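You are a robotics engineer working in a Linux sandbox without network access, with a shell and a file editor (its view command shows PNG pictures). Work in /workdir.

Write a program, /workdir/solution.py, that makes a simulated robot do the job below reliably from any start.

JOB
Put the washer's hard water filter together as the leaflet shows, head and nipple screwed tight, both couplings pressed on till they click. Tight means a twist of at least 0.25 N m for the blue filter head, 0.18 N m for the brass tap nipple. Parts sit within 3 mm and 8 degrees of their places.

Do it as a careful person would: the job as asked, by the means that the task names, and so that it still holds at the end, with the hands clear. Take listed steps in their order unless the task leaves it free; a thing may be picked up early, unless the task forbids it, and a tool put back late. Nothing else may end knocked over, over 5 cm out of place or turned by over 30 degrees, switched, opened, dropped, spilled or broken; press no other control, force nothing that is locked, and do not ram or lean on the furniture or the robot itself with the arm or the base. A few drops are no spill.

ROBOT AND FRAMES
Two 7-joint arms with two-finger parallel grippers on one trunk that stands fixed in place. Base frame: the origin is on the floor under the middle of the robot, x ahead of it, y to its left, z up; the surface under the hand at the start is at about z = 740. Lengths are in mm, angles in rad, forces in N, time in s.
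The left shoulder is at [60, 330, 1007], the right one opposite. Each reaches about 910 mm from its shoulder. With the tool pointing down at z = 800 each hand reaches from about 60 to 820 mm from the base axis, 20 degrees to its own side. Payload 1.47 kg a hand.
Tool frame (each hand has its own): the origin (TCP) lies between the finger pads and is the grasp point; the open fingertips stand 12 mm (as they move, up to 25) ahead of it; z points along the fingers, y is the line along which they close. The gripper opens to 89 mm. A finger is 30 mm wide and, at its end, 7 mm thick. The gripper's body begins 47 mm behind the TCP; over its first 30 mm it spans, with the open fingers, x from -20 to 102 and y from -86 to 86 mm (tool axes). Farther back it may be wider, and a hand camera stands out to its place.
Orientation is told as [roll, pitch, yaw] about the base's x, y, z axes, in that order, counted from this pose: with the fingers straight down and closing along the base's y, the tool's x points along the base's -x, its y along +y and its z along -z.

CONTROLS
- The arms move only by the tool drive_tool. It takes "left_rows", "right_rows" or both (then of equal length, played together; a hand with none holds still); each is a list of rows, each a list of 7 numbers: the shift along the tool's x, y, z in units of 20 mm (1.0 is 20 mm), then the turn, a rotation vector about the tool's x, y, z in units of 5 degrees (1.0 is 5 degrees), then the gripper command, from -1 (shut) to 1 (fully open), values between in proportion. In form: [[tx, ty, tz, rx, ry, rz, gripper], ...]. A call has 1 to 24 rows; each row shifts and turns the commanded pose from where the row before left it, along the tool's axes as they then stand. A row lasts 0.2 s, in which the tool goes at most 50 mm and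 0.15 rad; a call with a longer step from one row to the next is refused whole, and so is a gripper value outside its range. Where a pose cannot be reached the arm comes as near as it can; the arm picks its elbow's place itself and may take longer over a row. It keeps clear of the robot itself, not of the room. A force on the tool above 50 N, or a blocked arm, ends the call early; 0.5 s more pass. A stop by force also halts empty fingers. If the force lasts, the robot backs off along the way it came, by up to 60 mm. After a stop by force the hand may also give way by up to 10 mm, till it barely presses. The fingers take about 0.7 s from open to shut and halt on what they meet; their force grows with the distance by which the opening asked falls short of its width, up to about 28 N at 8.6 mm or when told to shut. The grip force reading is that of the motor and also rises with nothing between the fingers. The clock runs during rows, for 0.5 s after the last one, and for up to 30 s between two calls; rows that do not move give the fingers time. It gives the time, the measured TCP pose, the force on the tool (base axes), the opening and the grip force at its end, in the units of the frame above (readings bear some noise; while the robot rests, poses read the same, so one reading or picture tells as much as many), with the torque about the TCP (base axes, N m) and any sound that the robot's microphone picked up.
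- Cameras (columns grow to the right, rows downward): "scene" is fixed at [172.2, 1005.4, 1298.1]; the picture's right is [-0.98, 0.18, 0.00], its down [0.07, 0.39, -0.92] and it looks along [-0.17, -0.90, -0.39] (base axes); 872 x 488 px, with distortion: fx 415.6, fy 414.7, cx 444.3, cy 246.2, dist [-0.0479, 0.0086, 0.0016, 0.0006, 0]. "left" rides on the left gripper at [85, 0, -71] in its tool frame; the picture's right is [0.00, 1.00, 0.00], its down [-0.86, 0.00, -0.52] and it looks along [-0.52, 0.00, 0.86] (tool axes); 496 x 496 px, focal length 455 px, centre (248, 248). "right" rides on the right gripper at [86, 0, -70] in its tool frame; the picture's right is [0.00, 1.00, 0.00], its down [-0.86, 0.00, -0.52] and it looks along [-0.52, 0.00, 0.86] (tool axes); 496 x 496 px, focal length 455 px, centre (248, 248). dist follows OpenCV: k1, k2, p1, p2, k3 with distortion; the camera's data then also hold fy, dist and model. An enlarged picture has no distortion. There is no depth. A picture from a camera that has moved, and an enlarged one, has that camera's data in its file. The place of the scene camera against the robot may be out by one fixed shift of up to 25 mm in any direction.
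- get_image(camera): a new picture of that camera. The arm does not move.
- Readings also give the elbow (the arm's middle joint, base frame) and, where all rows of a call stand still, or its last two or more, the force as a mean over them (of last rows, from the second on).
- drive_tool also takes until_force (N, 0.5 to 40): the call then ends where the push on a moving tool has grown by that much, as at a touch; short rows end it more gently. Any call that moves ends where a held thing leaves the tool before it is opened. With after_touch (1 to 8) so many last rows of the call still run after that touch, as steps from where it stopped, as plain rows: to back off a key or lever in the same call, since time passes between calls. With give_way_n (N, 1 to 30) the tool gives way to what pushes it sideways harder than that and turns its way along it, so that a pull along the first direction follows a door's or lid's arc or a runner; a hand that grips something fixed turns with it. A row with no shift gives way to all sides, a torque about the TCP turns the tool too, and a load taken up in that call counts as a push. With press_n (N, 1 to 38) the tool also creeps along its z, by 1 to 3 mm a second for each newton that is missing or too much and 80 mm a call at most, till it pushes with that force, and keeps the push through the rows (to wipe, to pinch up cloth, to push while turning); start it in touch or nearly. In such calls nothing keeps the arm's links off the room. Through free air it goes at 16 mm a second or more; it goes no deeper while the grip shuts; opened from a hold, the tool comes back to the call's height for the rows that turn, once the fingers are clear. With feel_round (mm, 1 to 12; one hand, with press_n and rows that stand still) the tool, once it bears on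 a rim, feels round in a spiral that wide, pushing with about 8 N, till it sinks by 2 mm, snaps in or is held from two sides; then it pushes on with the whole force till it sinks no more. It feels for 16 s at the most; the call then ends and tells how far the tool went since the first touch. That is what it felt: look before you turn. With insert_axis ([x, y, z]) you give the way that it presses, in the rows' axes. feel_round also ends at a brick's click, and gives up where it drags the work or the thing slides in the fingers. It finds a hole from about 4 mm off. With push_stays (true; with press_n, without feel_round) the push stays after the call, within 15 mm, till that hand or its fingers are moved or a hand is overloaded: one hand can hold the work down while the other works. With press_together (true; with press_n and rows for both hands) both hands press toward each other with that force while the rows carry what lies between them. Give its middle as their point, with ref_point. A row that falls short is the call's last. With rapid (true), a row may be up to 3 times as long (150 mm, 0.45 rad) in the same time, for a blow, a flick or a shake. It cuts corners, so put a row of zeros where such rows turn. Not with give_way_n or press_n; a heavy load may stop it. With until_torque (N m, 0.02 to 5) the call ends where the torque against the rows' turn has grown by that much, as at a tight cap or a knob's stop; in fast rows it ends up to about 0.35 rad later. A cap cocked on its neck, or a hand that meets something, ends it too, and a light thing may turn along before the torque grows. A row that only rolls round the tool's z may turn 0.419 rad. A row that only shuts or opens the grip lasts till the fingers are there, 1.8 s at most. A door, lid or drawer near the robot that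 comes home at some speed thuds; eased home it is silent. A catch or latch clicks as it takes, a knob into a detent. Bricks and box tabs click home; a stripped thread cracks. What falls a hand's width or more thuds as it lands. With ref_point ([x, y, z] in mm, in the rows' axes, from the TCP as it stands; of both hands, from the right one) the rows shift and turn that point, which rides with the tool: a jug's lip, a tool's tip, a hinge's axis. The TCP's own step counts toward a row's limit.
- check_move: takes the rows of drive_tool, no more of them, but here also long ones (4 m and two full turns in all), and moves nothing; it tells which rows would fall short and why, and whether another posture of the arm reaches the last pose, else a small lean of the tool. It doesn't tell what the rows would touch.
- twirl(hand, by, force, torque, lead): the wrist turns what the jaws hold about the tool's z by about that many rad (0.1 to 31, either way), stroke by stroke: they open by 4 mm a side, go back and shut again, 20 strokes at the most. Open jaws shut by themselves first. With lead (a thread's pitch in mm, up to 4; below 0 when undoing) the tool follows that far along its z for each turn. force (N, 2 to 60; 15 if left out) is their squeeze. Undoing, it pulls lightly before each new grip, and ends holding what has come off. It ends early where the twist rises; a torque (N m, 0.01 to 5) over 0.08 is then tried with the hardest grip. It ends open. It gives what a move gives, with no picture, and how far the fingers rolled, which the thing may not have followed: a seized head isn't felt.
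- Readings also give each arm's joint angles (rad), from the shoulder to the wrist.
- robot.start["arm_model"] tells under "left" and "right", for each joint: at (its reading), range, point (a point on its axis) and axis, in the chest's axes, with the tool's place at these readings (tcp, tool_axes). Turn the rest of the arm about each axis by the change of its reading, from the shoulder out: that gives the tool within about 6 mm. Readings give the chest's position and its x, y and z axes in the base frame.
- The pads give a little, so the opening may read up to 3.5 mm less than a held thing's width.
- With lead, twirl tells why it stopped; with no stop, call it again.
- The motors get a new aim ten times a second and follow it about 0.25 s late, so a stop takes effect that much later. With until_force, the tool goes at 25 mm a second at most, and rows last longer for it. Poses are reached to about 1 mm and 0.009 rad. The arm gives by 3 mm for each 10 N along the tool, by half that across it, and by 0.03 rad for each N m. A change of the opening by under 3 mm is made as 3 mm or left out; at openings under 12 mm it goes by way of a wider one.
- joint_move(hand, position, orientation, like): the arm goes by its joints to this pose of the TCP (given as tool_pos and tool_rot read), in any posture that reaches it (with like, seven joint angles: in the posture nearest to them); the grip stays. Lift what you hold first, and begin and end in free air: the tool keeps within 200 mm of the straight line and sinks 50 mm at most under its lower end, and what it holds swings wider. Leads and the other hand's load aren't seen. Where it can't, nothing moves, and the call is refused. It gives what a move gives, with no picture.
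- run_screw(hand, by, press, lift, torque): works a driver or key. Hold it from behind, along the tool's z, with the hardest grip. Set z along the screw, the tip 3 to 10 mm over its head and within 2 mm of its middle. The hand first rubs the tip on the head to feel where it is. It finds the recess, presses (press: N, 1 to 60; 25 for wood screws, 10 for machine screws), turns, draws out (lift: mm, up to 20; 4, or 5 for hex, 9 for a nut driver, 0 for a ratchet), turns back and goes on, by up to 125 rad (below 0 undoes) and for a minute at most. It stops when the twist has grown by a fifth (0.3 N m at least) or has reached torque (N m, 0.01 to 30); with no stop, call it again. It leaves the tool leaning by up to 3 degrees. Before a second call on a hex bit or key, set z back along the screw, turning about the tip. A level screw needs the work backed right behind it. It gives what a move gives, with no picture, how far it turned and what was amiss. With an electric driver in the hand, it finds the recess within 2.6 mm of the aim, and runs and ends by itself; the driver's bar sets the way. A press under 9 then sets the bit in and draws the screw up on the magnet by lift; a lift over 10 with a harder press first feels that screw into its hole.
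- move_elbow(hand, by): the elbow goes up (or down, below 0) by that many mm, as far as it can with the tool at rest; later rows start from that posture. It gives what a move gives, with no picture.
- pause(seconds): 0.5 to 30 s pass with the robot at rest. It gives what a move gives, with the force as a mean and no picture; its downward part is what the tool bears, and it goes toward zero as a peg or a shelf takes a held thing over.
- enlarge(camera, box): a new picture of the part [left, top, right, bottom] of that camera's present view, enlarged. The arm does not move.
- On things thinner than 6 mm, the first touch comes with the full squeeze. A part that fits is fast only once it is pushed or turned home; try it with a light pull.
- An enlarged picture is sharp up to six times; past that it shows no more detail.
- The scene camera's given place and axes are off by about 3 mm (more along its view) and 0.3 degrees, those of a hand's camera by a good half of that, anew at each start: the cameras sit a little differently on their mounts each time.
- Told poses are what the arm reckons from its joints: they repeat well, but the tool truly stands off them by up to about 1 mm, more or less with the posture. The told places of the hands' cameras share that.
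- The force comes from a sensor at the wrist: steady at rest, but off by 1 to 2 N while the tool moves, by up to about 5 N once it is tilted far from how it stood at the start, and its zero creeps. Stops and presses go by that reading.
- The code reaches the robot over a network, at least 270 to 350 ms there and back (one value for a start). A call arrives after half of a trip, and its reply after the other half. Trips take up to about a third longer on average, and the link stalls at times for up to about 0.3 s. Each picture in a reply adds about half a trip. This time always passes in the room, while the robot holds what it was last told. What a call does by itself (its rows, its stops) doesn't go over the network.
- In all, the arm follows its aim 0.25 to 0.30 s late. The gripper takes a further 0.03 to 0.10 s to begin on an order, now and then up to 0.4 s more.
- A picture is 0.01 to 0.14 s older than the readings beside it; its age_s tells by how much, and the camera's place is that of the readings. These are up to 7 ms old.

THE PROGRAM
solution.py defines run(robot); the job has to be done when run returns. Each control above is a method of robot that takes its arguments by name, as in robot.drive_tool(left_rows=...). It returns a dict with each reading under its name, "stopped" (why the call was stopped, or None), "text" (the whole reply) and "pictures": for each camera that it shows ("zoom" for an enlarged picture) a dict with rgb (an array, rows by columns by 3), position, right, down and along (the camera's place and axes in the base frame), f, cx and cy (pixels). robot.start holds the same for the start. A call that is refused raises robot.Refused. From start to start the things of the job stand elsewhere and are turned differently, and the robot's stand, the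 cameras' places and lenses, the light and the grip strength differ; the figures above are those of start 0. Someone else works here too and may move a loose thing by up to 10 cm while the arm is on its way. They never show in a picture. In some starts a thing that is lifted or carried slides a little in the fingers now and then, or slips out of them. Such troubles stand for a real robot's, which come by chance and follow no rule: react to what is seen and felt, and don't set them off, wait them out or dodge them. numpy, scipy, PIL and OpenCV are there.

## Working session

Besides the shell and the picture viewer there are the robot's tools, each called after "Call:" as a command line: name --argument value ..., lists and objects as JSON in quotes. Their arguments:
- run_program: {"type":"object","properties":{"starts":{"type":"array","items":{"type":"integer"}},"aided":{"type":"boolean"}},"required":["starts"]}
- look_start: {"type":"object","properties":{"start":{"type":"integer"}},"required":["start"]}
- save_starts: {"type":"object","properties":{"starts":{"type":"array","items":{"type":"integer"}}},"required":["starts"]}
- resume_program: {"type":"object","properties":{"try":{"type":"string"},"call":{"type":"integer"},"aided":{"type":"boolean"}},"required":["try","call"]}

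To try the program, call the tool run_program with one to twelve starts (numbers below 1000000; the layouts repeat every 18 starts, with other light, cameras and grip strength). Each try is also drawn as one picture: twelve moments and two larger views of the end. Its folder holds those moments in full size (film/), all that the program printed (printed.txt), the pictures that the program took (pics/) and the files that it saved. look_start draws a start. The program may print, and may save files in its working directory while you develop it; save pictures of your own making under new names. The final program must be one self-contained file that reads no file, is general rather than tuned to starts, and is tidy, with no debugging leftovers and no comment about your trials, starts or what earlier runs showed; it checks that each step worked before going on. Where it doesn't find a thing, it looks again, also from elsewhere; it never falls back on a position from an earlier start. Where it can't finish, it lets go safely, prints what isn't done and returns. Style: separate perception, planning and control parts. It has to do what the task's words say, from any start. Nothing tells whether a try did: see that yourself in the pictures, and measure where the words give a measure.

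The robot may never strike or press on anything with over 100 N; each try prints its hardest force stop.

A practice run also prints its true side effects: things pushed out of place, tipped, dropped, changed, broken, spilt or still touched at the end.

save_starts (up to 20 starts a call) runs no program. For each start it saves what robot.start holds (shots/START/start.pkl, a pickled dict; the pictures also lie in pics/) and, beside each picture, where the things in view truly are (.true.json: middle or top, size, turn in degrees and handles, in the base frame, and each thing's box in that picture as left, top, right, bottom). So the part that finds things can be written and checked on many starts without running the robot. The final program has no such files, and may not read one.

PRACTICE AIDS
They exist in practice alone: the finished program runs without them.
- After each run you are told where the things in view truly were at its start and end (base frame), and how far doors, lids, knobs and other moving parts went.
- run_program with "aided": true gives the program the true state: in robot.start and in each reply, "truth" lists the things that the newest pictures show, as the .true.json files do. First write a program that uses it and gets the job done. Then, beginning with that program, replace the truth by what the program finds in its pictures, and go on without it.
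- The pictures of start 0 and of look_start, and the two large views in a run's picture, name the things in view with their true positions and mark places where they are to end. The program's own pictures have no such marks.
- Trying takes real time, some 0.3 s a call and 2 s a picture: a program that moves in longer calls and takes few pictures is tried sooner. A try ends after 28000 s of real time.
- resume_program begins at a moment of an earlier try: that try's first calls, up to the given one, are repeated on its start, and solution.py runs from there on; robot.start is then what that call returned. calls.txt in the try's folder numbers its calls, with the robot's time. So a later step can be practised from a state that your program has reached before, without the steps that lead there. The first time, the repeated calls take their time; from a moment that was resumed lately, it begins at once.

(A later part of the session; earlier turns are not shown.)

View /tmp/m365.png

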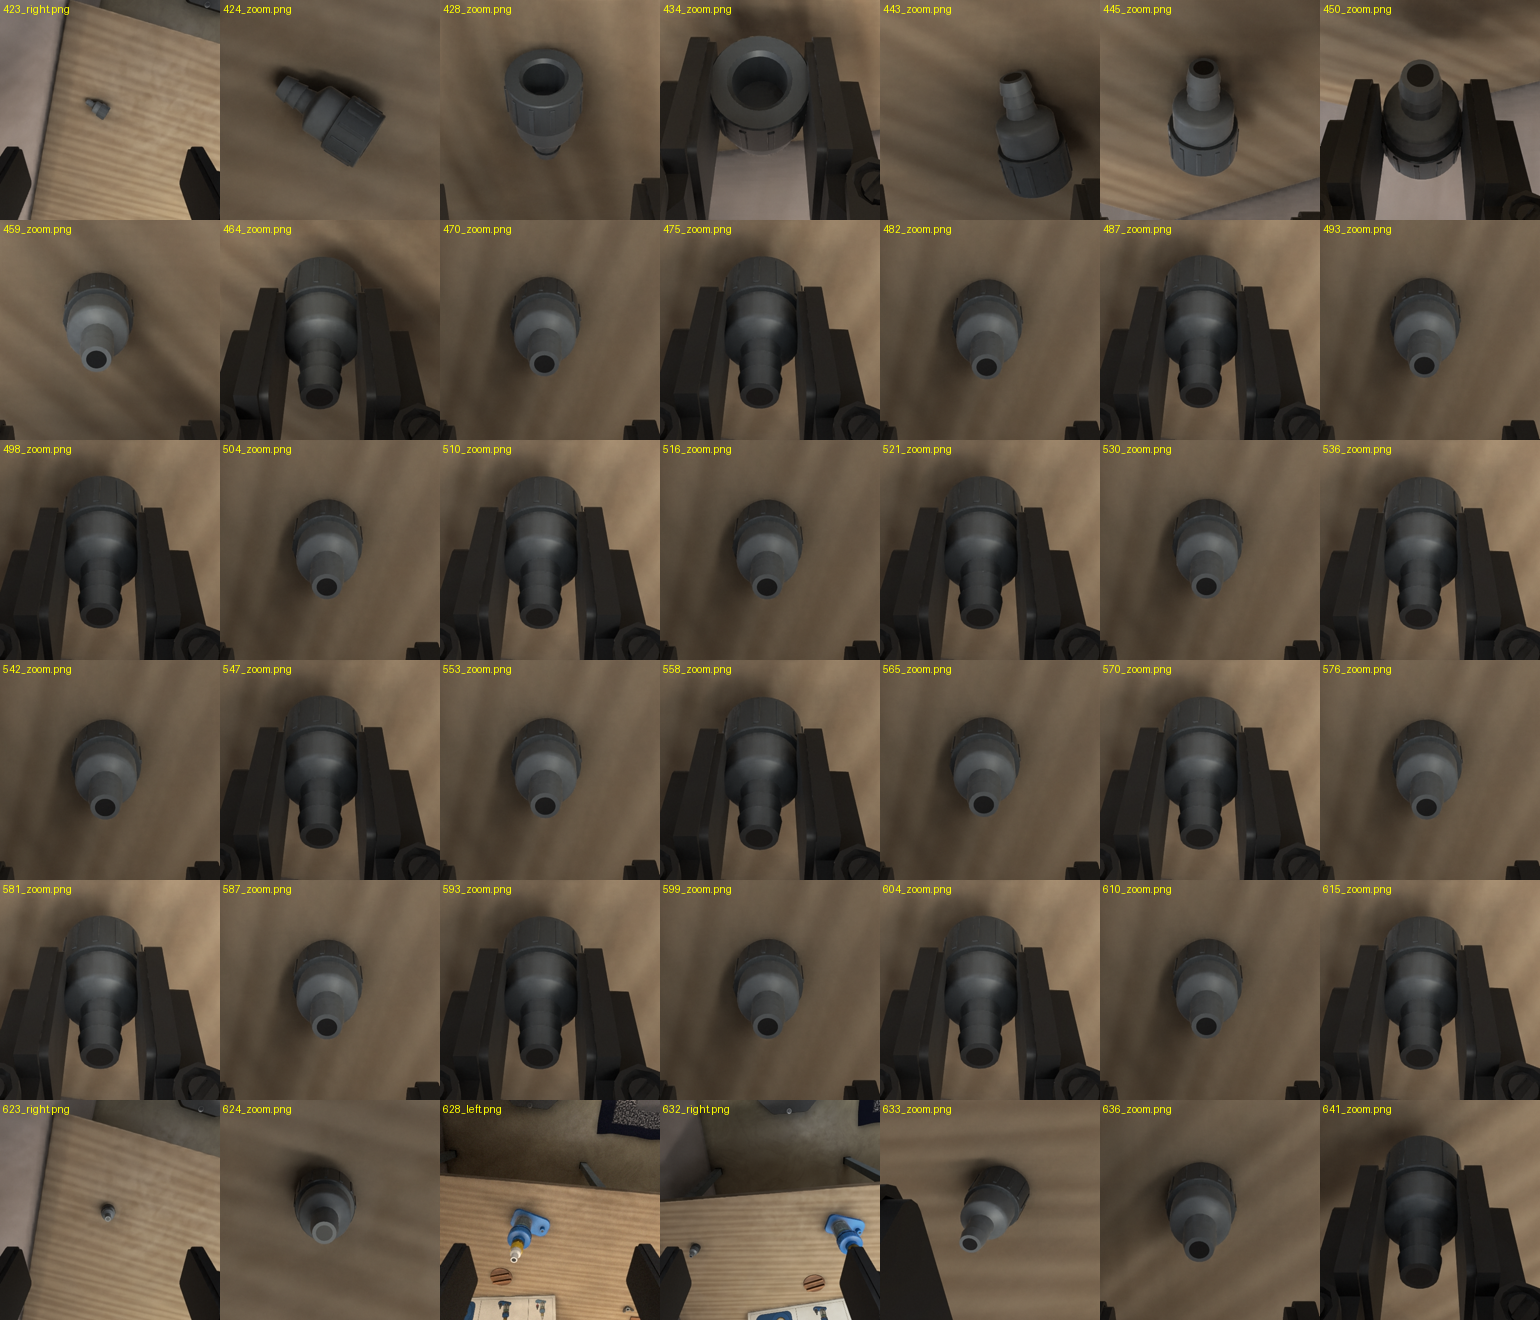

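```bash
cd /workdir && sed -n 1,175p src/5_job.py; sed -n 305,345p src/4_control.py; sed -n 405,485p src/4_control.py; ls dev
```

```text
# =====================================================================================
# The job
# =====================================================================================


class Job:
    """Works through the leaflet, checking each step and trying it again if need be."""

    TRIES = 12
    PATIENCE = 3  # tries at fetching a part before the bowl is taken out of its way

    def __init__(self, robot):
        link = Link(robot)
        self.world = World()
        self.planner = Planner(self.world, (Hand(link, "left"), Hand(link, "right")))
        self.mover = Mover(self.planner)
        self.scout = Scout(self.world, self.mover)
        self.worker = Worker(self.world, self.mover, self.scout)
        self.done = []
        self.fetches = Counter()

    def persist(self, action, *arguments):
        """Do something, making things safe and starting it anew after each mishap."""
        tries = 0.0
        while tries < self.TRIES:
            try:
                return action(*arguments)
            except Replan:
                tries += 0.3
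            except Trouble as trouble:
                tries += 1.0
                print(f"Trying again: {trouble}.")
                self.tidy(self.worker.make_safe)
        raise Trouble("too many tries")

    @staticmethod
    def tidy(action, *arguments):
        try:
            action(*arguments)
        except Trouble as trouble:
            print(f"While clearing up: {trouble}.")

    def station_bowl(self):
        """See to it that the bowl stands where both hands can work on it."""
        bowl = self.scout.locate(BOWL)
        moved = self.world.station is None or level_distance(self.world.spigot.middle, self.world.station) > 15
        if bowl.propped or moved and NIPPLE not in self.world.fast:
            move = self.planner.move_to_station()
            if move:
                self.worker.move(*move)
            self.world.station = self.world.spigot.middle

    def make_room(self, part):
        """Take the bowl, or else the nearest loose part, away from a part that may lie against it."""
        base = self.world.things[BOWL].pose.apply([20, 0, 0])
        if not self.scout.search(part) or level_distance(self.world.things[part].middle, base) < 110:
            self.worker.move(*self.planner.move_to_station(elsewhere=True))
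            self.world.last_seen[part] = base
        else:
            for neighbour in self.world.neighbours(part)[:1]:
                self.worker.move(*self.planner.shift(neighbour))

    def find(self, step):
        """Make sure that the part is known to be on the table, or on its seat, where it may have fallen."""
        part = step.part
        self.fetches[part] += 1
        if self.fetches[part] % self.PATIENCE == 0:
            self.make_room(part)
        if not self.scout.search(part):
            if not (self.scout.peer_in(step)[0] if step.drops_in else self.scout.inspect(step).match > FAIR_MATCH):
                raise Trouble(f"the {part.name} is nowhere to be seen")
            self.world.fitted[part] = step.lodged

    def prepare(self, thing):
        """Stand a part up, or shift it to where that or taking it is easier."""
        try:
            grasp, goals_for = self.planner.prepare(thing, any_way=self.fetches[thing.part] >= self.PATIENCE)
        except NoWay:
            self.world.forget(thing.part)
            raise
        if thing.part is WASHER:
            self.scout.calibrate(grasp.hand)
        self.worker.move(grasp, goals_for)

    def fetch(self, step):
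        """Get the part into a hand, upright."""
        for _ in range(8):
            thing = self.scout.locate(step.part)
            grasp = self.planner.grasp_to_fit(thing, step) if thing.upright and not self.world.perched(thing) else None
            with suppress(Replan):
                if grasp:
                    self.scout.calibrate(grasp.hand)
                    self.worker.take(grasp)
                    return grasp.hand
                self.prepare(thing)
        raise Trouble(f"the {step.part.name} does not stay upright")

    def missing(self, part):
        """A part is not on its seat: take note of it and have the step done anew."""
        del self.world.fitted[part]
        raise Trouble(f"the {part.name} is not on its seat")

    def settle_in(self, step):
        """See to it that a part which drops into a hollow has done so."""
        for _ in range(4):
            shows, sticks_out = self.scout.peer_in(step)
            if not shows and self.scout.search(step.part):
                self.missing(step.part)
            if not sticks_out:
                return
            self.worker.tamp(step)
        raise Trouble(f"the {step.part.name} does not drop in")

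    def work_home(self, step):
        """Screw or press a part on its seat till it is fast and is seen to be home.

        A coupling whose click went unheard counts as fast once further presses no longer move it.
        """
        part = step.part
        for turns in range(4):
            seen = self.scout.inspect(step)
            if seen.match < FAIR_MATCH:
                seen = self.scout.inspect(step)
            if seen.match < FAIR_MATCH:
                self.missing(part)
            height = self.world.fitted[part] = max(seen.pose.p[2] - TABLE, step.home)
            fast = part is RING or part in self.world.fast or step.clicks and turns > 1
            if fast and height < step.home + (5.5 if step.clicks else 3) and seen.tilt < 8 * DEG:
                return
            if seen.tilt > 27 * DEG or turns and (part is RING or step.pitch and height > step.lodged - 2):
                self.worker.take_off(step, seen)
                raise Trouble(f"the {part.name} sat askew")
            if part is RING:
                self.worker.smooth_down(step, seen)
            elif step.pitch:
                self.station_bowl()
                self.worker.screw(step)
            else:
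                self.worker.press_again(step, seen)
        raise Trouble(f"the {part.name} does not go home")

    def fit(self, step):
        """One step of the leaflet: put the part on its seat, work it home and see that it is."""
        part = step.part
        self.worker.unload()
        if self.scout.locate(BOWL).propped:
            self.station_bowl()
        if part not in self.world.fitted:
            self.find(step)
        if part not in self.world.fitted:
            self.station_bowl()
            self.scout.calibrate(self.worker.right)
            self.worker.seat(self.fetch(step), step)
        if step.drops_in:
            self.settle_in(step)
        else:
            self.work_home(step)
        self.world.fitted[part] = step.home

    def run(self):
        try:
            self.persist(self.scout.survey)
            for step in LEAFLET[len(self.done):]:
                self.persist(self.fit, step)
                self.done.append(step)
        except Trouble as trouble:
            print(f"Giving up: {trouble}.")
        for hand in self.planner.hands:
            self.tidy(self.mover.park, hand)
        undone = [step.part.name for step in LEAFLET if step not in self.done]
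        print(f"Not fitted: {', '.join(undone)}." if undone else "The filter is put together.")


def run(robot):
    Job(robot).run()
    def locate(self, part):
        if not self.search(part):
            raise Trouble(f"the {part.name} is nowhere to be seen")
        return self.world.things[part]

    def confirm(self, hand, part, leeway=STEADY):
        """Look at a part from where the hand is; it has to be about where it was."""
        thing = self.world.things[part]
        focus, radius = (thing.pose.apply([15, 0, 35]), 85) if part is BOWL else (thing.middle, part.shape.radius + 28)
        seen = recheck(hand.view(focus, radius), thing)
        if seen.match < (0.28 if level_distance(seen.middle, thing.middle) < leeway else GOOD_MATCH):
            self.world.forget(part)
            raise Trouble(f"the {part.name} is not where it was")
        self.world.things[part] = seen
        return seen

    def sight_landmark(self, hand, part=None):
        """Measure where the seat for this part is, and put the bowl there."""
        for again in (False, True):
            if again or part is GREY_COUPLING:
                self.confirm(hand, BOWL)
            landmark = self.world.landmark(part)
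            view = hand.view(landmark.middle, landmark.part.shape.radius + 14)
            seen = fit_landmark(view, landmark)
            if seen.match > 0.42:
                self.world.shift_bowl(seen.pose.p - landmark.pose.p)
                return view, seen
        raise Hidden(f"the {landmark.part.name} does not show clearly")

    def sight_load(self, hand):
        """Measure how the held part sits between the fingers; if that fails, it is to be gripped anew, once."""
        held = Thing(hand.load.part, hand.pose @ hand.load.pose)
        seen = fit_in_hand(hand.view(held.middle, held.part.shape.radius + 20, past_load=False), hand.load)
        if seen.match > POOR_MATCH:
            hand.load = seen
        elif held.part not in self.hard_to_see:
            self.hard_to_see.add(held.part)
            raise Trouble(f"the {held.part.name} does not show clearly in the hand")

    def calibrate(self, hand):
        """Learn how the hand's camera truly sits, from opposite views of the top of the filter."""
    def __init__(self, world, mover, scout):
        self.world, self.mover, self.scout, self.planner = world, mover, scout, mover.planner
        self.left, self.right = mover.hands

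    def _close_in(self, hand, pose, width, part):
        """From the standoff, come in along the fingers and grip."""
        hand.slide(backed_off(pose, STANDOFF - 15))
        barred = hand.feel(pose, 5.0, 5.0) and np.linalg.norm(hand.pose.p - pose.p) > 2
        if barred or not hand.close_on(width):
            self.planner.dead_ends.append((hand, pose))
            raise Trouble(f"the fingers {'met something on their way to' if barred else 'missed'} the {part.name}")

    def _grope(self, hand, pose, part):
        """From the standoff, come in as far as there is room and grip whatever width the part offers."""
        hand.slide(backed_off(pose, STANDOFF - 15))
        if hand.feel(pose, 20.0):
            hand.slide(backed_off(hand.pose, 0.7 + finger_reach() - finger_reach(hand.opening)))
        hand.open_to(NARROWEST)
        if hand.slack:
            self.planner.dead_ends.append((hand, pose))
            raise Trouble(f"the fingers missed the {part.name}")

    @staticmethod
    def _adjusted(grasp, believed, seen):
        """The grasp's pose for the thing as it was last seen. A perched one shows only how far it is to the side."""
        shift, swivel = seen.middle - believed.middle, wrap(seen.heading - believed.heading)
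        if grasp.rough and level_distance(seen.middle, believed.middle) < PARALLAX:
            return grasp.pose.shifted(shift @ grasp.pose.R[:, 1] * grasp.pose.R[:, 1])
        if np.linalg.norm(shift) > 9 or max(abs(swivel), abs(seen.tilt - believed.tilt)) > 10 * DEG:
            raise Replan
        if seen.part is BOWL:
            return seen.pose @ grasp.load.pose.inverse()
        return Pose(at_height(seen.middle, believed.middle[2]), tilted(swivel)) @ grasp.pose.shifted(-believed.middle)

    def take(self, grasp):
        """Make the grasp, after a close look, and lift the thing a little."""
        hand, part = grasp.hand, grasp.load.part
        believed = self.world.things[part]
        hand.open_to(min(hand.asked, grasp.opening))
        self.mover.travel(hand, backed_off(grasp.pose))
        hand.open_to(grasp.opening)
        try:
            seen = self.scout.confirm(hand, part, PARALLAX if grasp.rough else STEADY)
        except Trouble:
            self.planner.dead_ends.append((hand, grasp.pose))  # something may hide the part from here
            raise
        pose = self._adjusted(grasp, believed, seen)
        if grasp.rough:
            self._grope(hand, pose, part)
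        else:
            self._close_in(hand, pose, grasp.width, part)
        if part is RING and seen.raised and self.world.rest is None:
            self.world.rest = seen.middle
        short = hand.pose.inverse().apply(pose.p) * [part is not RING, 0, 1]
        hand.load = replace(grasp.load, pose=grasp.load.pose.shifted(short))
        if part is not BOWL:
            self.world.forget(part)
        hand.slide(hand.aim.shifted(UP * 28), 10.0)

    def set_down(self, hand, goal, leeway=np.inf):
        """Lower the load till it touches, which it may do too soon by the leeway, and let go."""
        pose = goal.pose @ hand.load.pose.inverse()
        self.mover.travel(hand, pose.shifted(UP * 28))
        hand.feel(pose.shifted(-UP * 6), 12.0)
        if hand.pose.p[2] > pose.p[2] + leeway:
            self.world.uneven += [(*post[:2], post[2] + 20, TABLE) for post in self.world.posts_of(goal)]
            raise Trouble(f"the {goal.part.name} met something where it was to stand")
        part, width = hand.load.part, hand.opening
        self.world.things[part] = come_to_rest(goal)
        hand.let_go(width + (10 if part is RING else 18))
        hand.withdraw()

    def move(self, grasp, goals_for):
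        """Take a thing and set it down at the best of the goals."""
        part = grasp.load.part
        leeway = 4.0 if part is BOWL and not self.world.things[BOWL].propped else 15.0
        self.take(grasp)
        if part is not BOWL and not grasp.rough:
            self.scout.sight_load(grasp.hand)
        self.set_down(grasp.hand, self.planner.landing(grasp.hand, goals_for), leeway)

ab.py
against.py
base.py
base2.py
build.sh
calib.py
capsized.py
ck.py
col.py
fake.py
geo0.py
layouts.py
lg.sh
mk.py
mont.py
moved.py
multi.py
pt.py
resume.sh
rooms.pkl
sheet.py
show.py
solid0.py
stats.py
t1.py
t2.py
trace.py
tri.py
tri.sh
```

```bash
cd /workdir && sed -n 440,480p runs/066_start365/calls.txt; cat runs/066_start365/pics/470_zoom.json runs/066_start365/pics/475_zoom.json; grep -n "^def \|^class \|    def " src/2_perception.py src/3_planning.py
```

```text
440 1002.7 s joint_move
441 1006.0 s drive_tool
442 1007.3 s drive_tool
443 1009.6 s drive_tool
444 1013.6 s joint_move
445 1014.0 s enlarge
446 1015.7 s drive_tool
447 1019.7 s drive_tool
448 1021.2 s drive_tool
449 1022.7 s drive_tool
450 1023.1 s enlarge
451 1026.8 s joint_move
452 1030.1 s drive_tool
453 1031.4 s drive_tool
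454 1033.7 s drive_tool
455 1037.7 s joint_move
456 1038.0 s enlarge
457 1039.7 s drive_tool
458 1043.6 s drive_tool
459 1045.1 s drive_tool
460 1046.6 s drive_tool
461 1047.0 s enlarge
462 1050.7 s joint_move
463 1054.2 s drive_tool
464 1055.9 s drive_tool
465 1058.2 s drive_tool
466 1059.5 s drive_tool
467 1062.6 s drive_tool
468 1064.5 s drive_tool
469 1067.9 s joint_move
470 1068.3 s enlarge
471 1070.0 s drive_tool
472 1073.9 s drive_tool
473 1075.4 s drive_tool
474 1076.9 s drive_tool
475 1077.2 s enlarge
476 1080.9 s joint_move
477 1084.2 s drive_tool
478 1085.5 s drive_tool
479 1087.8 s drive_tool
480 1092.2 s joint_move
{"position": [558.5, -278.0, 929.3], "right": [0.966, 0.2587, -0.0001], "down": [0.2218, -0.8284, 0.5142], "along": [0.133, -0.4968, -0.8577], "f": 1119.4, "cx": 250.5, "cy": 324.1, "age_s": 0.034}{"position": [559.4, -277.4, 882.5], "right": [0.9662, 0.2579, -0.0002], "down": [0.2214, -0.8285, 0.5145], "along": [0.1325, -0.4971, -0.8576], "f": 905.0, "cx": 249.0, "cy": 53.3, "age_s": 0.047}src/2_perception.py:13:def ramp(value, zero, one):
src/2_perception.py:17:def band(value, low, high, soft):
src/2_perception.py:21:def paint_maps(rgb):
src/2_perception.py:44:def finger_boxes(opening):
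src/2_perception.py:53:def camera_pose(picture):
src/2_perception.py:58:class Lens:
src/2_perception.py:64:    def __init__(self, picture, tool):
src/2_perception.py:74:    def corrected(camera, error):
src/2_perception.py:77:    def pose_in(self, picture, tool):
src/2_perception.py:83:    def box_round(self, tool, point, radius):
src/2_perception.py:90:    def learn_cast(self, picture):
src/2_perception.py:96:    def calibrate(self, sightings):
src/2_perception.py:101:        def misfits(unknowns):
src/2_perception.py:114:class View:
src/2_perception.py:119:    def __init__(self, picture, lens, tool, opening, focus):
src/2_perception.py:133:    def _balanced(self, rgb):
src/2_perception.py:141:    def project(self, points):
src/2_perception.py:145:    def on_level(self, pixels, z):
src/2_perception.py:150:    def cover(self, points, margin=0.0):
src/2_perception.py:155:    def shows(self, points):
src/2_perception.py:161:    def _shrunk(self, image):
src/2_perception.py:164:    def small(self, points):
src/2_perception.py:169:    def tone(self):
src/2_perception.py:173:    def paints(self):
src/2_perception.py:177:    def darkness(self):
src/2_perception.py:181:    def clear_small(self):
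src/2_perception.py:185:    def evidence(self):
src/2_perception.py:196:    def edge_normals(self, features):
src/2_perception.py:200:    def nearest_edges(self, pixels, normals, reach):
src/2_perception.py:214:def match_shifts(view, thing, shifts):
src/2_perception.py:223:    def mean_at(points, layers):
src/2_perception.py:237:def best_match(view, guesses, reach, step=1.5, axes=np.eye(3)[:2]):
src/2_perception.py:249:def refine(view, thing, freedom, axes=np.eye(3)):
src/2_perception.py:278:def resting(part, place, heading, tilt, floor=TABLE):
src/2_perception.py:287:def come_to_rest(thing):
src/2_perception.py:295:def resting_at(part, view, spot, *way):
src/2_perception.py:300:def ways_to_rest(part, view, spot, fallen):
src/2_perception.py:313:def ways_to_be_propped(part, view, spot):
src/2_perception.py:327:def settle(view, thing):
src/2_perception.py:341:def likely_spots(view, part, allowed, fallen, count=3):
src/2_perception.py:356:def best_settled(view, guesses, reach, finalists=3):
src/2_perception.py:364:def detect_at(view, part, spot, fallen=False, reach=14.0):
src/2_perception.py:373:def detect(view, part, allowed, fallen):
src/2_perception.py:379:def identify(view, guess, parts, fallen):
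src/2_perception.py:389:def refit_bowl(view, pose):
src/2_perception.py:391:    def near(half_turn):
src/2_perception.py:399:def recheck(view, thing, fallen=True):
src/2_perception.py:411:def fit_landmark(view, landmark):
src/2_perception.py:416:def fit_droop(view, load):
src/2_perception.py:427:def fit_in_hand(view, load):
src/2_perception.py:443:def paint_share(view, points, paint):
src/2_perception.py:449:def shows_paint(view, thing):
src/2_perception.py:455:def shows_ribs(view, strainer):
src/2_perception.py:465:def fit_height(view, thing, low, high):
src/2_perception.py:474:def fit_ring(view, home):
src/2_perception.py:478:    def by_flanks(ring):
src/2_perception.py:484:    def fitted(ways, freedom):
src/2_perception.py:496:class Room:
src/2_perception.py:503:    def __init__(self):
src/2_perception.py:510:    def add(self, view):
src/2_perception.py:516:    def _rise(places, layers, within):
src/2_perception.py:523:    def measure(self, things):
src/2_perception.py:544:    def behind(self, points):
src/2_perception.py:547:    def clearance(self, points):
src/2_perception.py:553:    def holds(self, point):
src/2_perception.py:557:    def inset(self, points):
src/3_planning.py:17:class Arm:
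src/3_planning.py:23:    def __init__(self, model, chest):
src/3_planning.py:34:    def forward(self, angles):
src/3_planning.py:46:    def balls(self, angles):
src/3_planning.py:62:    def solve(self, poses):
src/3_planning.py:88:def spread_over(*spans, spacing=17.0):
src/3_planning.py:95:def hand_points(opening):
src/3_planning.py:111:def outline_points(part):
src/3_planning.py:118:def convex_pieces(part):
src/3_planning.py:128:class World:
src/3_planning.py:140:    def forget(self, part):
src/3_planning.py:143:    def displaced_by(self, thing):
src/3_planning.py:149:    def shift_bowl(self, by):
src/3_planning.py:152:    def seat(self, part, height):
src/3_planning.py:159:    def spigot(self):
src/3_planning.py:162:    def landmark(self, part=None):
src/3_planning.py:171:    def posts_of(self, thing, ignore=()):
src/3_planning.py:187:    def posts(self, ignore=()):
src/3_planning.py:198:    def floor_under(self, thing):
src/3_planning.py:203:    def perched(self, thing):
src/3_planning.py:207:    def neighbours(self, part):
src/3_planning.py:213:    def room_at(self, places, ignore=()):
src/3_planning.py:221:class Grasp:
src/3_planning.py:232:    def opening(self):
src/3_planning.py:236:def fingers_at(tips, axes, width):
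src/3_planning.py:241:def backed_off(pose, distance=STANDOFF):
src/3_planning.py:245:def top_grasps(hand, thing, lean, higher=0.0):
src/3_planning.py:261:def slant_grasps(hand, ring, prop):
src/3_planning.py:271:def rough_grasps(hand, thing, floor):
src/3_planning.py:283:def leaning_tools(heading, leans):
src/3_planning.py:290:def up_the_pads(heading, lean):
src/3_planning.py:295:def side_grasps(hand, thing, leans, side=0.0):
src/3_planning.py:307:def end_grasps(hand, thing, leans):
src/3_planning.py:320:def corner_grasps(hand, thing, leans):
src/3_planning.py:335:def righting_grasps(hand, thing, leans):
src/3_planning.py:339:def way_up(thing):
src/3_planning.py:354:def shifting_grasps(hand, thing):
src/3_planning.py:367:def cheapest(options, costs, what):
src/3_planning.py:373:class Planner:
src/3_planning.py:376:    def __init__(self, world, hands):
src/3_planning.py:380:    def elbow_room(self, hand, angles):
src/3_planning.py:385:    def clearance(self, hand, angles, opening, poses=None, load=None, ignore=(), landing=False):
src/3_planning.py:413:    def rate(self, hand, poses, opening, least=3.0, **surroundings):
src/3_planning.py:426:    def rate_landings(self, hand, poses, opening, ignore=(), load=None):
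src/3_planning.py:436:    def ranked(self, grasps):
src/3_planning.py:450:    def seatings(self, hand, step, load, width):
src/3_planning.py:461:    def grasp_to_fit(self, thing, step):
src/3_planning.py:470:    def grasp_on_seat(self, step, seen):
src/3_planning.py:481:    def fingertips_at(self, tips, opening, along):
src/3_planning.py:490:    def _places(self, spacing):
src/3_planning.py:494:    def free_spots(self, hand, part, near, count):
src/3_planning.py:510:    def _landings(self, hand, load, opening, goals_for):
src/3_planning.py:515:    def _best_move(self, grasps, goals_for, what):
src/3_planning.py:522:    def landing(self, hand, goals_for):
src/3_planning.py:527:    def _resting_goals(self, hand, part, near, tilts):
src/3_planning.py:532:    def stand_up(self, thing):
src/3_planning.py:541:    def shift(self, thing):
src/3_planning.py:543:        def goals_for(hand):
src/3_planning.py:553:    def pluck(self, thing):
src/3_planning.py:563:    def prepare(self, thing, any_way=False):
src/3_planning.py:576:    def put_aside(self, hand):
src/3_planning.py:585:    def hold_pose(bowl):
src/3_planning.py:590:    def rate_stations(self, bowls):
src/3_planning.py:605:    def move_to_station(self, elsewhere=False):
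src/3_planning.py:625:    def screwing_grip(self, hand, point):
src/3_planning.py:633:    def viewpoint(self, hands, target, distance, slope, heading):
src/3_planning.py:644:    def opposite_views(self, hand, point):
src/3_planning.py:651:    def retreat(self, hand):
src/3_planning.py:657:    def _leg_is_clear(self, hand, start, end):
src/3_planning.py:669:    def routes(self, hand, goal, height):
src/3_planning.py:671:        def above(pose):
src/3_planning.py:677:        def length(way):
```

```bash
cd /workdir; sed -n 240,260p src/3_planning.py; sed -n 280,365p src/3_planning.py;  sed -n 436,582p src/3_planning.py; sed -n 278,295p src/2_perception.py; sed -n 396,442p src/2_perception.py
```

```text
def backed_off(pose, distance=STANDOFF):
    return pose.shifted(-distance * pose.z)


def top_grasps(hand, thing, lean, higher=0.0):
    """Grasps of an upright thing from above, with the hand leaning so far toward its camera."""
    part = thing.part
    upright = Pose(thing.pose.p, tilted(thing.heading if part is BOWL else 0.0))
    walls = product((RING_WALL, -RING_WALL), (0, 5 * DEG, 10 * DEG)) if part is RING else [(0.0, 0.0)]
    for (aside, side), heading in product(walls, HEADINGS):
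        axes = tool_axes(heading, lean)
        tips = upright.p + UP * (part.tips + higher + 9 * abs(np.sin(lean))) + aside * axes[:, 1]
        load = Thing(part, fingers_at(tips, axes, part.width).inverse() @ upright)
        if part is BOWL:
            pose, swing = thing.pose @ load.pose.inverse(), abs(load.pose.R[0, 0])
        else:
            pose, swing = fingers_at(tips, tool_axes(heading, lean, side * np.sign(aside)), part.width), 0.0
        yield Grasp(hand, pose, load, part.width, (0.45 * abs(lean) + 0.5 * side) / DEG + swing)


        yield Grasp(hand, pose, Thing(part, pose.inverse() @ rests), width, cost, rough=True)


def leaning_tools(heading, leans):
    """For each lean toward the heading, the tool with its camera on the high side and on the low side."""
    for lean in leans:
        yield lean, tool_axes(heading + np.pi, -lean)
        yield lean, tool_axes(heading, lean)


def up_the_pads(heading, lean):
    """The way along a leaning fingertip's edge from its low corner to its high one."""
    return UP * np.sin(lean) - level(heading) * np.cos(lean)


def side_grasps(hand, thing, leans, side=0.0):
    """Grasps across a lying thing, with the hand leaning toward its top and by `side` round its axis."""
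    part, heading = thing.part, thing.heading
    lying = Pose(thing.pose.p, tilted(heading, thing.tilt))
    for lean, axes in leaning_tools(heading, leans):
        half_edge = -FINGER_HALF_WIDTH * up_the_pads(heading, lean)
        rise = TABLE + 2.0 + 22 * abs(side) + max(-2 * half_edge[2], 0.0) - lying.p[2]
        corner = lying.p + UP * rise + level(heading) * (1.5 - rise * lying.z[2]) / np.sin(thing.tilt)
        load = fingers_at(corner + half_edge, axes, part.girth).inverse() @ lying
        yield Grasp(hand, lying.rolled(side) @ load.inverse(), Thing(part, load), part.girth, 0.4 * abs(side) / DEG)


def end_grasps(hand, thing, leans):
    """Grasps of a lying thing by its ends, anywhere across the pads; a cartridge may be taken off its axis."""
    part, lying = thing.part, Pose(thing.pose.p, tilted(thing.heading, thing.tilt))
    places, leeway = ((10, 0, -10, -17), 10.0) if part.reversible else ((10, 0, -10), 1.0)
    for heading, place in product(thing.heading + np.array([90, -90]) * DEG, places):
        for lean, axes in leaning_tools(heading, leans):
            tips = thing.middle + 4.5 * axes[:, 2] + place * up_the_pads(heading, lean)
            rise = max(TABLE + 1 + FINGER_HALF_WIDTH * np.sin(lean) - tips[2], 0.0)
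            if rise < leeway:
                pose = fingers_at(tips + UP * rise, axes, part.shape.height)
                yield Grasp(hand, pose, Thing(part, pose.inverse() @ lying), part.shape.height, 20.0 + 0.2 * abs(place))


def corner_grasps(hand, thing, leans):
    """Grasps of an upright or capsized thing with the lowest corners of the pads, for a hand that may lean far."""
    part, headings = thing.part, thing.heading + HEADINGS
    if thing.upright:
        point, width, cost = thing.pose.p + UP * (part.tips + 4.5), part.width, 20.0
    else:
        point, width, cost = thing.pose.apply(UP * part.shape.belly), part.girth, 0.0
        headings = headings if thing.tilt > 170 * DEG else headings[:1]
    for heading in headings:
        for lean, axes in leaning_tools(heading, leans):
            pose = fingers_at(point + 4.5 * axes[:, 2] + 10 * (lean > 0) * up_the_pads(heading, lean), axes, width)
            load = pose.inverse() @ Pose(thing.pose.p, tilted(heading, thing.tilt))
            yield Grasp(hand, pose, Thing(part, load), width, cost)


def righting_grasps(hand, thing, leans):
    return (corner_grasps if thing.capsized else side_grasps)(hand, thing, np.array(leans) * DEG)


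def way_up(thing):
    """The leans at which to take a thing that isn't upright and the tilts at which to let it go, in degrees.

    Let go aslant, a thing rights itself; a disc does so even from its edge.
    From their tops, the head and the washer take two turns.
    """
    if not thing.capsized:
        return range(25, 61, 5), (6, 14)
    if thing.part is WASHER:
        return ((10, 20, 30, 40), (115,)) if thing.tilt > 140 * DEG else ((40, 50, 60), (34, 39))
    if thing.part is not HEAD:
        return (45, 64, 67), (70, 74)
    return ((10, 20, 30, 40), (132,)) if thing.tilt > 160 * DEG else ((30, 40, 50, 60), (36, 44))


def shifting_grasps(hand, thing):
    """All the grasps with which a thing could be carried as it rests."""
    if thing.upright:
        for lean in (0,) if thing.part is RING else (0, -10, 10, -20):
            yield from top_grasps(hand, thing, lean * DEG)
    if not (thing.upright or thing.capsized):
        for side in (0, -10, 10, -18, 18):
            yield from side_grasps(hand, thing, np.arange(-30, 31, 10) * DEG, side * DEG)
        yield from end_grasps(hand, thing, np.array([0, 10, 20, 30, 45, 60]) * DEG)
    elif thing.part is not RING:
        yield from corner_grasps(hand, thing, np.array([0, 30, 45, 60]) * DEG)

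    def ranked(self, grasps):
        """Those of the grasps that can be made, the easiest first."""
        rated = []
        for hand, opening in dict.fromkeys((grasp.hand, grasp.opening) for grasp in grasps):
            own = [grasp for grasp in grasps if grasp.hand is hand and grasp.opening == opening]
            poses, ignore = [grasp.pose for grasp in own], [own[0].load.part] + [PROPS] * own[0].rough
            costs = self.rate_landings(hand, poses, opening, ignore)
            if own[0].rough:
                costs += self.rate(hand, poses, opening / 3, 1.0, ignore=ignore, landing=True)
            rated += [replace(g, cost=g.cost + c) for g, c in zip(own, costs) if np.isfinite(g.cost + c)]
        return sorted(rated, key=lambda grasp: grasp.cost)

    # Fitting parts

    def seatings(self, hand, step, load, width):
        """Tool poses that hold the load on the rim of its seat, and how awkward each is."""
        mouth = self.world.seat(step.part, step.mouth).pose
        depth = step.mouth - (step.home if step.clicks else step.lodged)
        poses = [mouth.rolled(heading) @ load.pose.inverse() for heading in HEADINGS]
        ignore = [step.part] if step.part is GREY_COUPLING else [step.part, BOWL]
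        costs = self.rate(hand, [pose.shifted(-depth * UP) for pose in poses], width + 12, ignore=ignore, landing=True)
        costs += 0.3 * self.rate(hand, [pose.shifted(HOVER * UP) for pose in poses], width + 12, ignore=ignore)
        over_all = max(HOVER, 210 - step.mouth) if YELLOW_COUPLING in self.world.fitted else HOVER
        return poses, costs + 0.5 * hand.arm.solve([pose.shifted(over_all * UP) for pose in poses])[1]

    def grasp_to_fit(self, thing, step):
        """The best grasp of an upright part with which it can also be fitted, or None."""
        grasps = []
        for hand, lean in product(self.hands, (0.0,) if thing.part is RING else LEANS):
            own = list(top_grasps(hand, thing, lean))
            onward = self.seatings(hand, step, own[0].load, thing.part.width)[1].min()
            grasps += [replace(grasp, cost=grasp.cost + onward) for grasp in own if np.isfinite(onward)]
        return next(iter(self.ranked(grasps)), None)

    def grasp_on_seat(self, step, seen):
        """The best grasp of a part on its seat."""
        grasps, costs = [], []
        for hand, lean in product(self.hands, LEANS if step.clicks else (0.0,)):
            own = list(slant_grasps(hand, seen, NECK_TOP) if step.part is RING else top_grasps(hand, seen, lean))
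            ignore = [step.part] if step.part is GREY_COUPLING else [BOWL]
            ratings = self.rate_landings(hand, [grasp.pose for grasp in own], own[0].width + 12, ignore)
            grasps += own
            costs += [grasp.cost + rating for grasp, rating in zip(own, ratings)]
        return cheapest(grasps, costs, f"take hold of the {step.part.name}")

    def fingertips_at(self, tips, opening, along):
        """A hand and its pose, pointing down, with the middle of its fingertips here and their line nearly this way."""
        poses = [fingers_at(tips, tool_axes(heading), opening) for heading in HEADINGS]
        askew = np.array([10 * abs(pose.R[:, 0] @ along) for pose in poses])
        costs = [self.rate_landings(hand, poses, opening, [BOWL]) + askew for hand in self.hands]
        return cheapest(list(product(self.hands, poses)), np.concatenate(costs), "reach the top of the filter")

    # Moving things about on the table

    def _places(self, spacing):
        places = np.array(list(product(np.arange(300, 680, spacing), np.arange(-420, 200, spacing), [TABLE])))
        return places[self.world.room.inset(places) > 55]

    def free_spots(self, hand, part, near, count):
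        """Roomy places on the table that the hand reaches with ease, not too far from here."""
        places = self._places(20.0)
        room = self.world.room_at(places, [part])
        reach = np.linalg.norm((places - hand.arm.shoulder)[:, :2], axis=1)
        costs = (0.06 * np.linalg.norm(places - near, axis=1) + 0.2 * np.maximum(np.abs(reach - 470) - 60, 0)
                 - np.minimum(room, 90) + 0.4 * np.maximum(170 - self.world.room.inset(places), 0))
        if BOWL in self.world.things:
            costs += 0.5 * np.maximum(190 - np.linalg.norm(places - self.world.things[BOWL].pose.p, axis=1), 0)
        spots = []
        for i in np.argsort(costs):
            wanted = room[i] > part.shape.radius + 20 and len(spots) < count
            if wanted and all(level_distance(places[i], spot) > 70 for spot in spots):
                spots.append(places[i])
        return spots

    def _landings(self, hand, load, opening, goals_for):
        goals, costs = goals_for(hand)
        poses = [goal.pose @ load.pose.inverse() for goal in goals]
        return goals, (costs + self.rate_landings(hand, poses, opening, [load.part], load) if goals else costs)

    def _best_move(self, grasps, goals_for, what):
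        """The best of the grasps for reaching one of the goals, which `goals_for` lists with their costs."""
        goals_for = lru_cache(goals_for)
        costs = [grasp.cost + self._landings(grasp.hand, grasp.load, grasp.opening, goals_for)[1].min(initial=np.inf)
                 for grasp in grasps]
        return cheapest([replace(grasp, cost=cost) for grasp, cost in zip(grasps, costs)], costs, what), goals_for

    def landing(self, hand, goals_for):
        """The best of the goals for what the hand holds, as it holds it."""
        goals, costs = self._landings(hand, hand.load, hand.opening + 18, goals_for)
        return cheapest(goals, costs, f"put the {hand.load.part.name} down")

    def _resting_goals(self, hand, part, near, tilts):
        ways = list(product(enumerate(self.free_spots(hand, part, at_height(near, TABLE), 5)), HEADINGS[::2], tilts))
        return ([resting(part, spot, heading, tilt) for (_, spot), heading, tilt in ways],
                np.array([0.5 * rank + 8 * abs(tilt - tilts[0]) for (rank, _), _, tilt in ways]))

    def stand_up(self, thing):
        """How to take a thing that isn't upright and turn it toward its foot."""
        leans, tilts = way_up(thing)
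        grasps = self.ranked([grasp for hand in self.hands for grasp in righting_grasps(hand, thing, leans)])
        best_of_each_lean = {(grasp.hand, round(grasp.pose.R[2, 0], 2)): grasp for grasp in reversed(grasps)}
        return self._best_move(sorted(best_of_each_lean.values(), key=attrgetter("cost"))[:10],
                               lambda hand: self._resting_goals(hand, thing.part, thing.middle, np.array(tilts) * DEG),
                               f"stand the {thing.part.name} up")

    def shift(self, thing):
        """How to bring a thing, as it rests, to where there is more room to handle it."""
        def goals_for(hand):
            goals, costs = self._resting_goals(hand, thing.part, MIDFIELD, (0.0 if thing.upright else thing.tilt,))
            if goals and not thing.upright:
                onward = [next(righting_grasps(hand, goal, way_up(thing)[0][-2:])) for goal in goals]
                costs = costs + self.rate_landings(hand, [g.pose for g in onward], onward[0].opening, [thing.part])
            return goals, costs

        grasps = self.ranked([grasp for hand in self.hands for grasp in shifting_grasps(hand, thing)])
        return self._best_move(grasps[:4], goals_for, f"shift the {thing.part.name}")

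    def pluck(self, thing):
        """How to take a part off what it lies on or against, and put it on the bare table."""
        part, floor = thing.part, self.world.floor_under(thing)
        ways = [slant_grasps(hand, thing, REST_HEIGHT) if part is RING else rough_grasps(hand, thing, floor)
                for hand in self.hands]
        tilts = (0.0, thing.tilt) if part is RING else (thing.tilt,)
        return self._best_move(self.ranked([grasp for grasps in ways for grasp in grasps])[:4],
                               lambda hand: self._resting_goals(hand, part, thing.middle, tilts),
                               f"get at the {part.name}")

    def prepare(self, thing, any_way=False):
        """How to make a thing fit to be taken: stand it up if need be and if that is easy enough, else shift it."""
        if self.world.perched(thing):
            return self.pluck(thing)
        plans = [(self.stand_up, 0.0)] * (not thing.upright) + [(self.shift, 14.0)] + [(self.pluck, 70.0)] * any_way
        moves, costs = [], []
        for plan, detour in plans:
            if min(costs, default=np.inf) > detour:
                with suppress(NoWay):
                    moves.append(plan(thing))
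                    costs.append(moves[-1][0].cost + detour)
        return cheapest(moves, costs, f"handle the {thing.part.name}")

    def put_aside(self, hand):
        """Where to set down what the hand holds, if need be in another attitude than it is held in."""
        held = Thing(hand.load.part, hand.pose @ hand.load.pose)
        tilts = list(dict.fromkeys((0.0 if held.upright else held.tilt, 0.0, *held.part.lies_at, *held.part.lands_at)))
        return self.landing(hand, lambda _: self._resting_goals(hand, held.part, held.middle, tilts))

    # The bowl's station
def resting(part, place, heading, tilt, floor=TABLE):
    """The part at rest on a level floor, with its middle over this place."""
    axes = tilted(heading, tilt)
    if part is BOWL:
        return Thing(part, Pose(at_height(place, floor), axes))
    origin = place - axes[:, 2] * part.shape.height / 2
    return Thing(part, Pose(at_height(origin, floor + part.shape.depth_below(axes[:, 2])), axes))


def come_to_rest(thing):
    """A thing that is let go on the table stays as it is, or rocks over its rim on to its foot."""
    part = thing.part
    if part is BOWL or any(abs(thing.tilt - tilt) < 10 * DEG for tilt in part.lies_at + part.lands_at):
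        return thing
    return resting(part, thing.pose.p - part.shape.radius * (1 - np.cos(thing.tilt)) * level(thing.heading), 0.0, 0.0)


def resting_at(part, view, spot, *way):
    return other_way if other_way.match > max(same_way.match, SURE_MATCH) else same_way


def recheck(view, thing, fallen=True):
    """The thing as this picture shows it, if it is still about where it was."""
    if thing.part is BOWL:
        as_before = refine(view, thing, np.array([1.0, 1.0, 0, 0, 0, 0.02]))
        afresh, margin = refit_bowl(view, thing.pose), 0.04
    else:
        as_before = settle(view, best_match(view, [thing], 9.0, 1.0))
        afresh = detect_at(view, thing.part, view.project(thing.middle), fallen)
        margin = CLEARLY_BETTER if abs(afresh.tilt - as_before.tilt) > 45 * DEG else 0.02
    return afresh if afresh.match > as_before.match + margin else as_before


def fit_landmark(view, landmark):
    """Where an upright part of the filter is, at its known height."""
    return refine(view, best_match(view, [landmark], 5.0, 0.7), np.array([3.0, 3.0, 0, 0, 0, 0]))


def fit_droop(view, load):
    """How a ring hangs from the fingers that hold its wall."""
    grip = UP * finger_reach(RING.width)
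    droops = np.arange(-24, 25, 1.5) * DEG
    hangs = [Pose(grip, turn([droop, 0, 0])) @ load.pose.shifted(-grip) for droop in droops]
    matches = np.array([best_match(view, [Thing(RING, view.tool @ hang)], 1.5, 0.5, view.tool.R.T[:2]).match
                        for hang in hangs])
    best = np.argmax(matches - 0.5 * np.minimum(np.abs(droops), 0.1))
    return Thing(RING, hangs[best], float(matches[best]))


def fit_in_hand(view, load):
    """Where a held part sits between the fingers: a little aside, or sunk along their pads."""
    if load.part is RING:
        return fit_droop(view, load)
    expected = Thing(load.part, view.tool @ load.pose)
    sight, across = unit(expected.middle - view.eye), view.tool.R[:, 1]
    axes = np.column_stack([unit(np.cross(across, sight)), across, sight])
    sunk = best_match(view, [replace(expected, pose=expected.pose.shifted(-4 * UP))], 9.0, 0.5, UP[None])
    kept, sunk = (refine(view, guess, np.array([1.0, 0.2, 2.0, 0.0, 0.01, 0.0]), axes) for guess in (expected, sunk))
    best = sunk if sunk.match > kept.match + CLEARLY_BETTER else kept
    aside, down = (np.linalg.solve(np.column_stack([way, across, sight]), best.middle - expected.middle)[0] * way
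                   for way in (unit(np.cross(across, UP)), UP))
    shift = aside if np.linalg.norm(aside) < 1.8 else down
    return Thing(load.part, view.tool.inverse() @ expected.pose.shifted(shift), best.match)
```

```bash
cd /workdir && cat dev/fake.py | head -120; cat dev/resume.sh dev/build.sh; ls runs/066_start365/pics | grep -v "png\|json" | head
```

```text
"""kinematic dry run of the job's planning, with true places in place of pictures"""
import pickle,sys,json,glob,time
for f in sorted(glob.glob('/workdir/src/[0-5]_*.py')): exec(compile(open(f).read(),f,'exec'))
np.set_printoptions(precision=0,suppress=True,linewidth=200)
TN={'steel strainer':STRAINER,'white pleated cartridge':WHITE_CARTRIDGE,'green divider':DIVIDER,'orange descaler cartridge':ORANGE_CARTRIDGE,'black sealing ring':RING,'blue filter head':HEAD,'red screen washer':WASHER,'brass tap nipple':NIPPLE,'yellow hose coupling':YELLOW_COUPLING,'grey hose coupling':GREY_COUPLING,'clear filter bowl':BOWL}
ROOMS=pickle.load(open('/workdir/dev/rooms.pkl','rb'))
def truth(l):
    T={}
    for f in glob.glob(f'/workdir/shots/{l}/pics/*.true.json'):
        for t in json.load(open(f))['things']: T[t['name']]=t
    for d in glob.glob('/workdir/runs/016_*'):
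        if int(d[-2:])%18==l:
            for t in json.load(open(d+'/truth.json')): T.update(t)
    return T
class Fake:
    class Refused(Exception): pass
    def __init__(s,l):
        s.start=pickle.load(open(f'/workdir/shots/{l}/start.pkl','rb')); s.r=dict(s.start); s.n=0
    def put(s,side,pose,q):
        e=s.planner.elbow_room(s.hands[side=='right'],np.linspace(np.array(s.r[side+'_joint angles'],float),np.array(q,float),10)).min(); s.minroom=min(s.minroom,e) if s.n>1 else 99
        s.r=dict(s.r); s.r[side+'_tool_pos']=pose.p; s.r[side+'_tool_rot']=Rotation.from_matrix(pose.R@TOOL_DOWN).as_euler('xyz'); s.r[side+'_joint angles']=q; s.r['stopped']=None; s.r['text']='click'; return s.r
    def joint_move(s,hand,position,orientation,like):
        s.n+=1; return s.put(hand,Pose(np.array(position),Rotation.from_euler('xyz',orientation).as_matrix()@TOOL_DOWN),like)
    def pause(s,**k): return s.r
    def twirl(s,**k): s.r=dict(s.r,text='rose to the torque'); return s.r
    def drive_tool(s,**k):
        side='left' if 'left_rows' in k else 'right'; h=s.hands[side=='right']; p=h.aim
        for r in k[side+'_rows']:
            assert np.linalg.norm(r[:3])*20<=50 and np.linalg.norm(r[3:6])*5*DEG<=.15
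            p=p@Pose(np.array(r[:3])*20,turn(np.array(r[3:6])*5*DEG))
        q,c=h.arm.solve([p])
        if not np.isfinite(c[0]): print('   unreachable row',side,p.p)
        w=(r[6]+1)*44.5; o=s.r[side+'_opening']; s.put(side,p,q[0])
        s.r[side+'_opening']=max(w,s.w.get(side,0)) if w<o else w
        if 'until_torque' in k: s.r['stopped']='torque'
        return s.r
def dry(l,seed,verbose=False,jitter=0):
    rng=np.random.default_rng(seed); rob=Fake(l); job=Job(rob); rob.hands=job.planner.hands; rob.w={}; rob.planner=job.planner; rob.minroom=99; W=job.world; notes=[]
    def survey():
        for x,y,h in Scout.SURVEY: job.scout._view_from(np.array([x,y,TABLE]),560,66*DEG,h*DEG)
        for n,t in truth(l).items():
            if n in TN:
                p=TN[n]; c=np.array(t['centre'])
                W.things[p]=resting(p,c-20*level(t['yaw']*DEG),t['yaw']*DEG,0) if p is BOWL else resting(p,c,rng.uniform(-np.pi,np.pi)*(t['tilt']>30),t['tilt']*DEG,753. if p is RING else TABLE)
        P=np.array([t.middle for t in W.things.values()]); r=W.room
        r.near,r.wall,r.back,r.clutter=ROOMS.get(l,(P[:,0].min()-45,P[:,1].min()-70,r.back*0+P[:,0].max()+55,[]))
        for p in list(W.things):
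            if jitter and p is not RING and rng.random()<jitter:
                for _ in range(50):
                    d=level(rng.uniform(0,7))*rng.uniform(30,100); t=W.things[p]
                    if W.room_at((t.middle+d)[None],[p])[0]>(70 if p is BOWL else 40) and min(level_distance(t.middle+d,h.arm.shoulder) for h in rob.hands)<700: W.things[p]=replace(t,pose=t.pose.shifted(d)); break
    job.scout.survey=survey
    Hand.view=lambda *a,**k:None
    MEM={}; fg=W.forget
    def forget(p): MEM[p]=W.things[p]; fg(p)
    W.forget=forget; job.scout.search=lambda p:bool(p in W.things or W.things.update({p:MEM[p]}) or 1); globals()['paint_share']=lambda *a:0.; globals()['shows_paint']=globals()['shows_ribs']=lambda *a:True
    job.scout.confirm=lambda h,p,*a:W.things[p]
    job.scout.sight_landmark=lambda h,p=None:(None,W.landmark(p))
    job.scout.sight_load=lambda h:None
    globals()['fit_height']=lambda v,t,lo,hi:replace(W.seat(t.part,W.fitted[t.part]),match=1.); globals()['fit_ring']=lambda v,t:replace(t,match=1.)
    Lens.calibrate=lambda s,x:setattr(s,'calibrated',True)
    co=getattr(Hand,'_co',Hand.close_on); Hand._co=co
    def close_on(s,w): rob.w[s.side]=w; return co(s,w)
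    Hand.close_on=close_on
    tk=job.worker.take
    def take(g):
        t=W.things[g.load.part]; notes.append(f"{g.load.part.name.split()[0][:4] if g.load.part not in(HEAD,BOWL) else g.load.part.name[7:]}:{g.hand.side[0]}{angle_between(-g.pose.z,UP)/DEG:.0f}/{g.cost:.0f}"); tk(g)
    job.worker.take=take
    job.TRIES=6; t0=time.time()
    import io,contextlib
    o=io.StringIO()
    with contextlib.redirect_stdout(o): job.run()
    b=W.things[BOWL]
    print(l,'OK ' if len(job.done)==10 else 'FAIL',f'{time.time()-t0:.0f}s jm{rob.n} room{rob.minroom:.0f} st{b.pose.p[:2]}{b.heading/DEG:.0f}',' '.join(notes),'' if o.getvalue().startswith('The filter') else '\n   '+o.getvalue().replace('\n',' | '),flush=True)
    return job
if __name__=='__main__':
    for l in eval(sys.argv[1]):
        if all(n in truth(l) for n in TN): dry(l,int(sys.argv[2]) if len(sys.argv)>2 else 0,jitter=float(sys.argv[3]) if len(sys.argv)>3 else 0)
        else: print(l,'missing',[n for n in TN if n not in truth(l)])
#!/bin/bash
# resume.sh run call [tries] [experiment.py]
cd /workdir; dev/build.sh ${3:-3} >/dev/null
awk -v n=$2 '$1==n{b=$3} END{if(b=="")exit 1; print "_BLOB = \"" b "\"; _N0 = " n}' runs/$1/ckpt.txt >> solution.py || echo NO CHECKPOINT
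[ -n "$4" ] && cat $4 >> solution.py; wc -c solution.py
#!/bin/bash
# usage: build.sh [tries]  (no argument: the clean program)
cd /workdir; cat src/[0-5]_*.py > solution.py
if [ -n "$1" ]; then cat dev/trace.py >> solution.py; echo "_TRIES = $1" >> solution.py; fi
python3 -c "import ast,sys; ast.parse(open('/workdir/solution.py').read())" && wc -l solution.py
```

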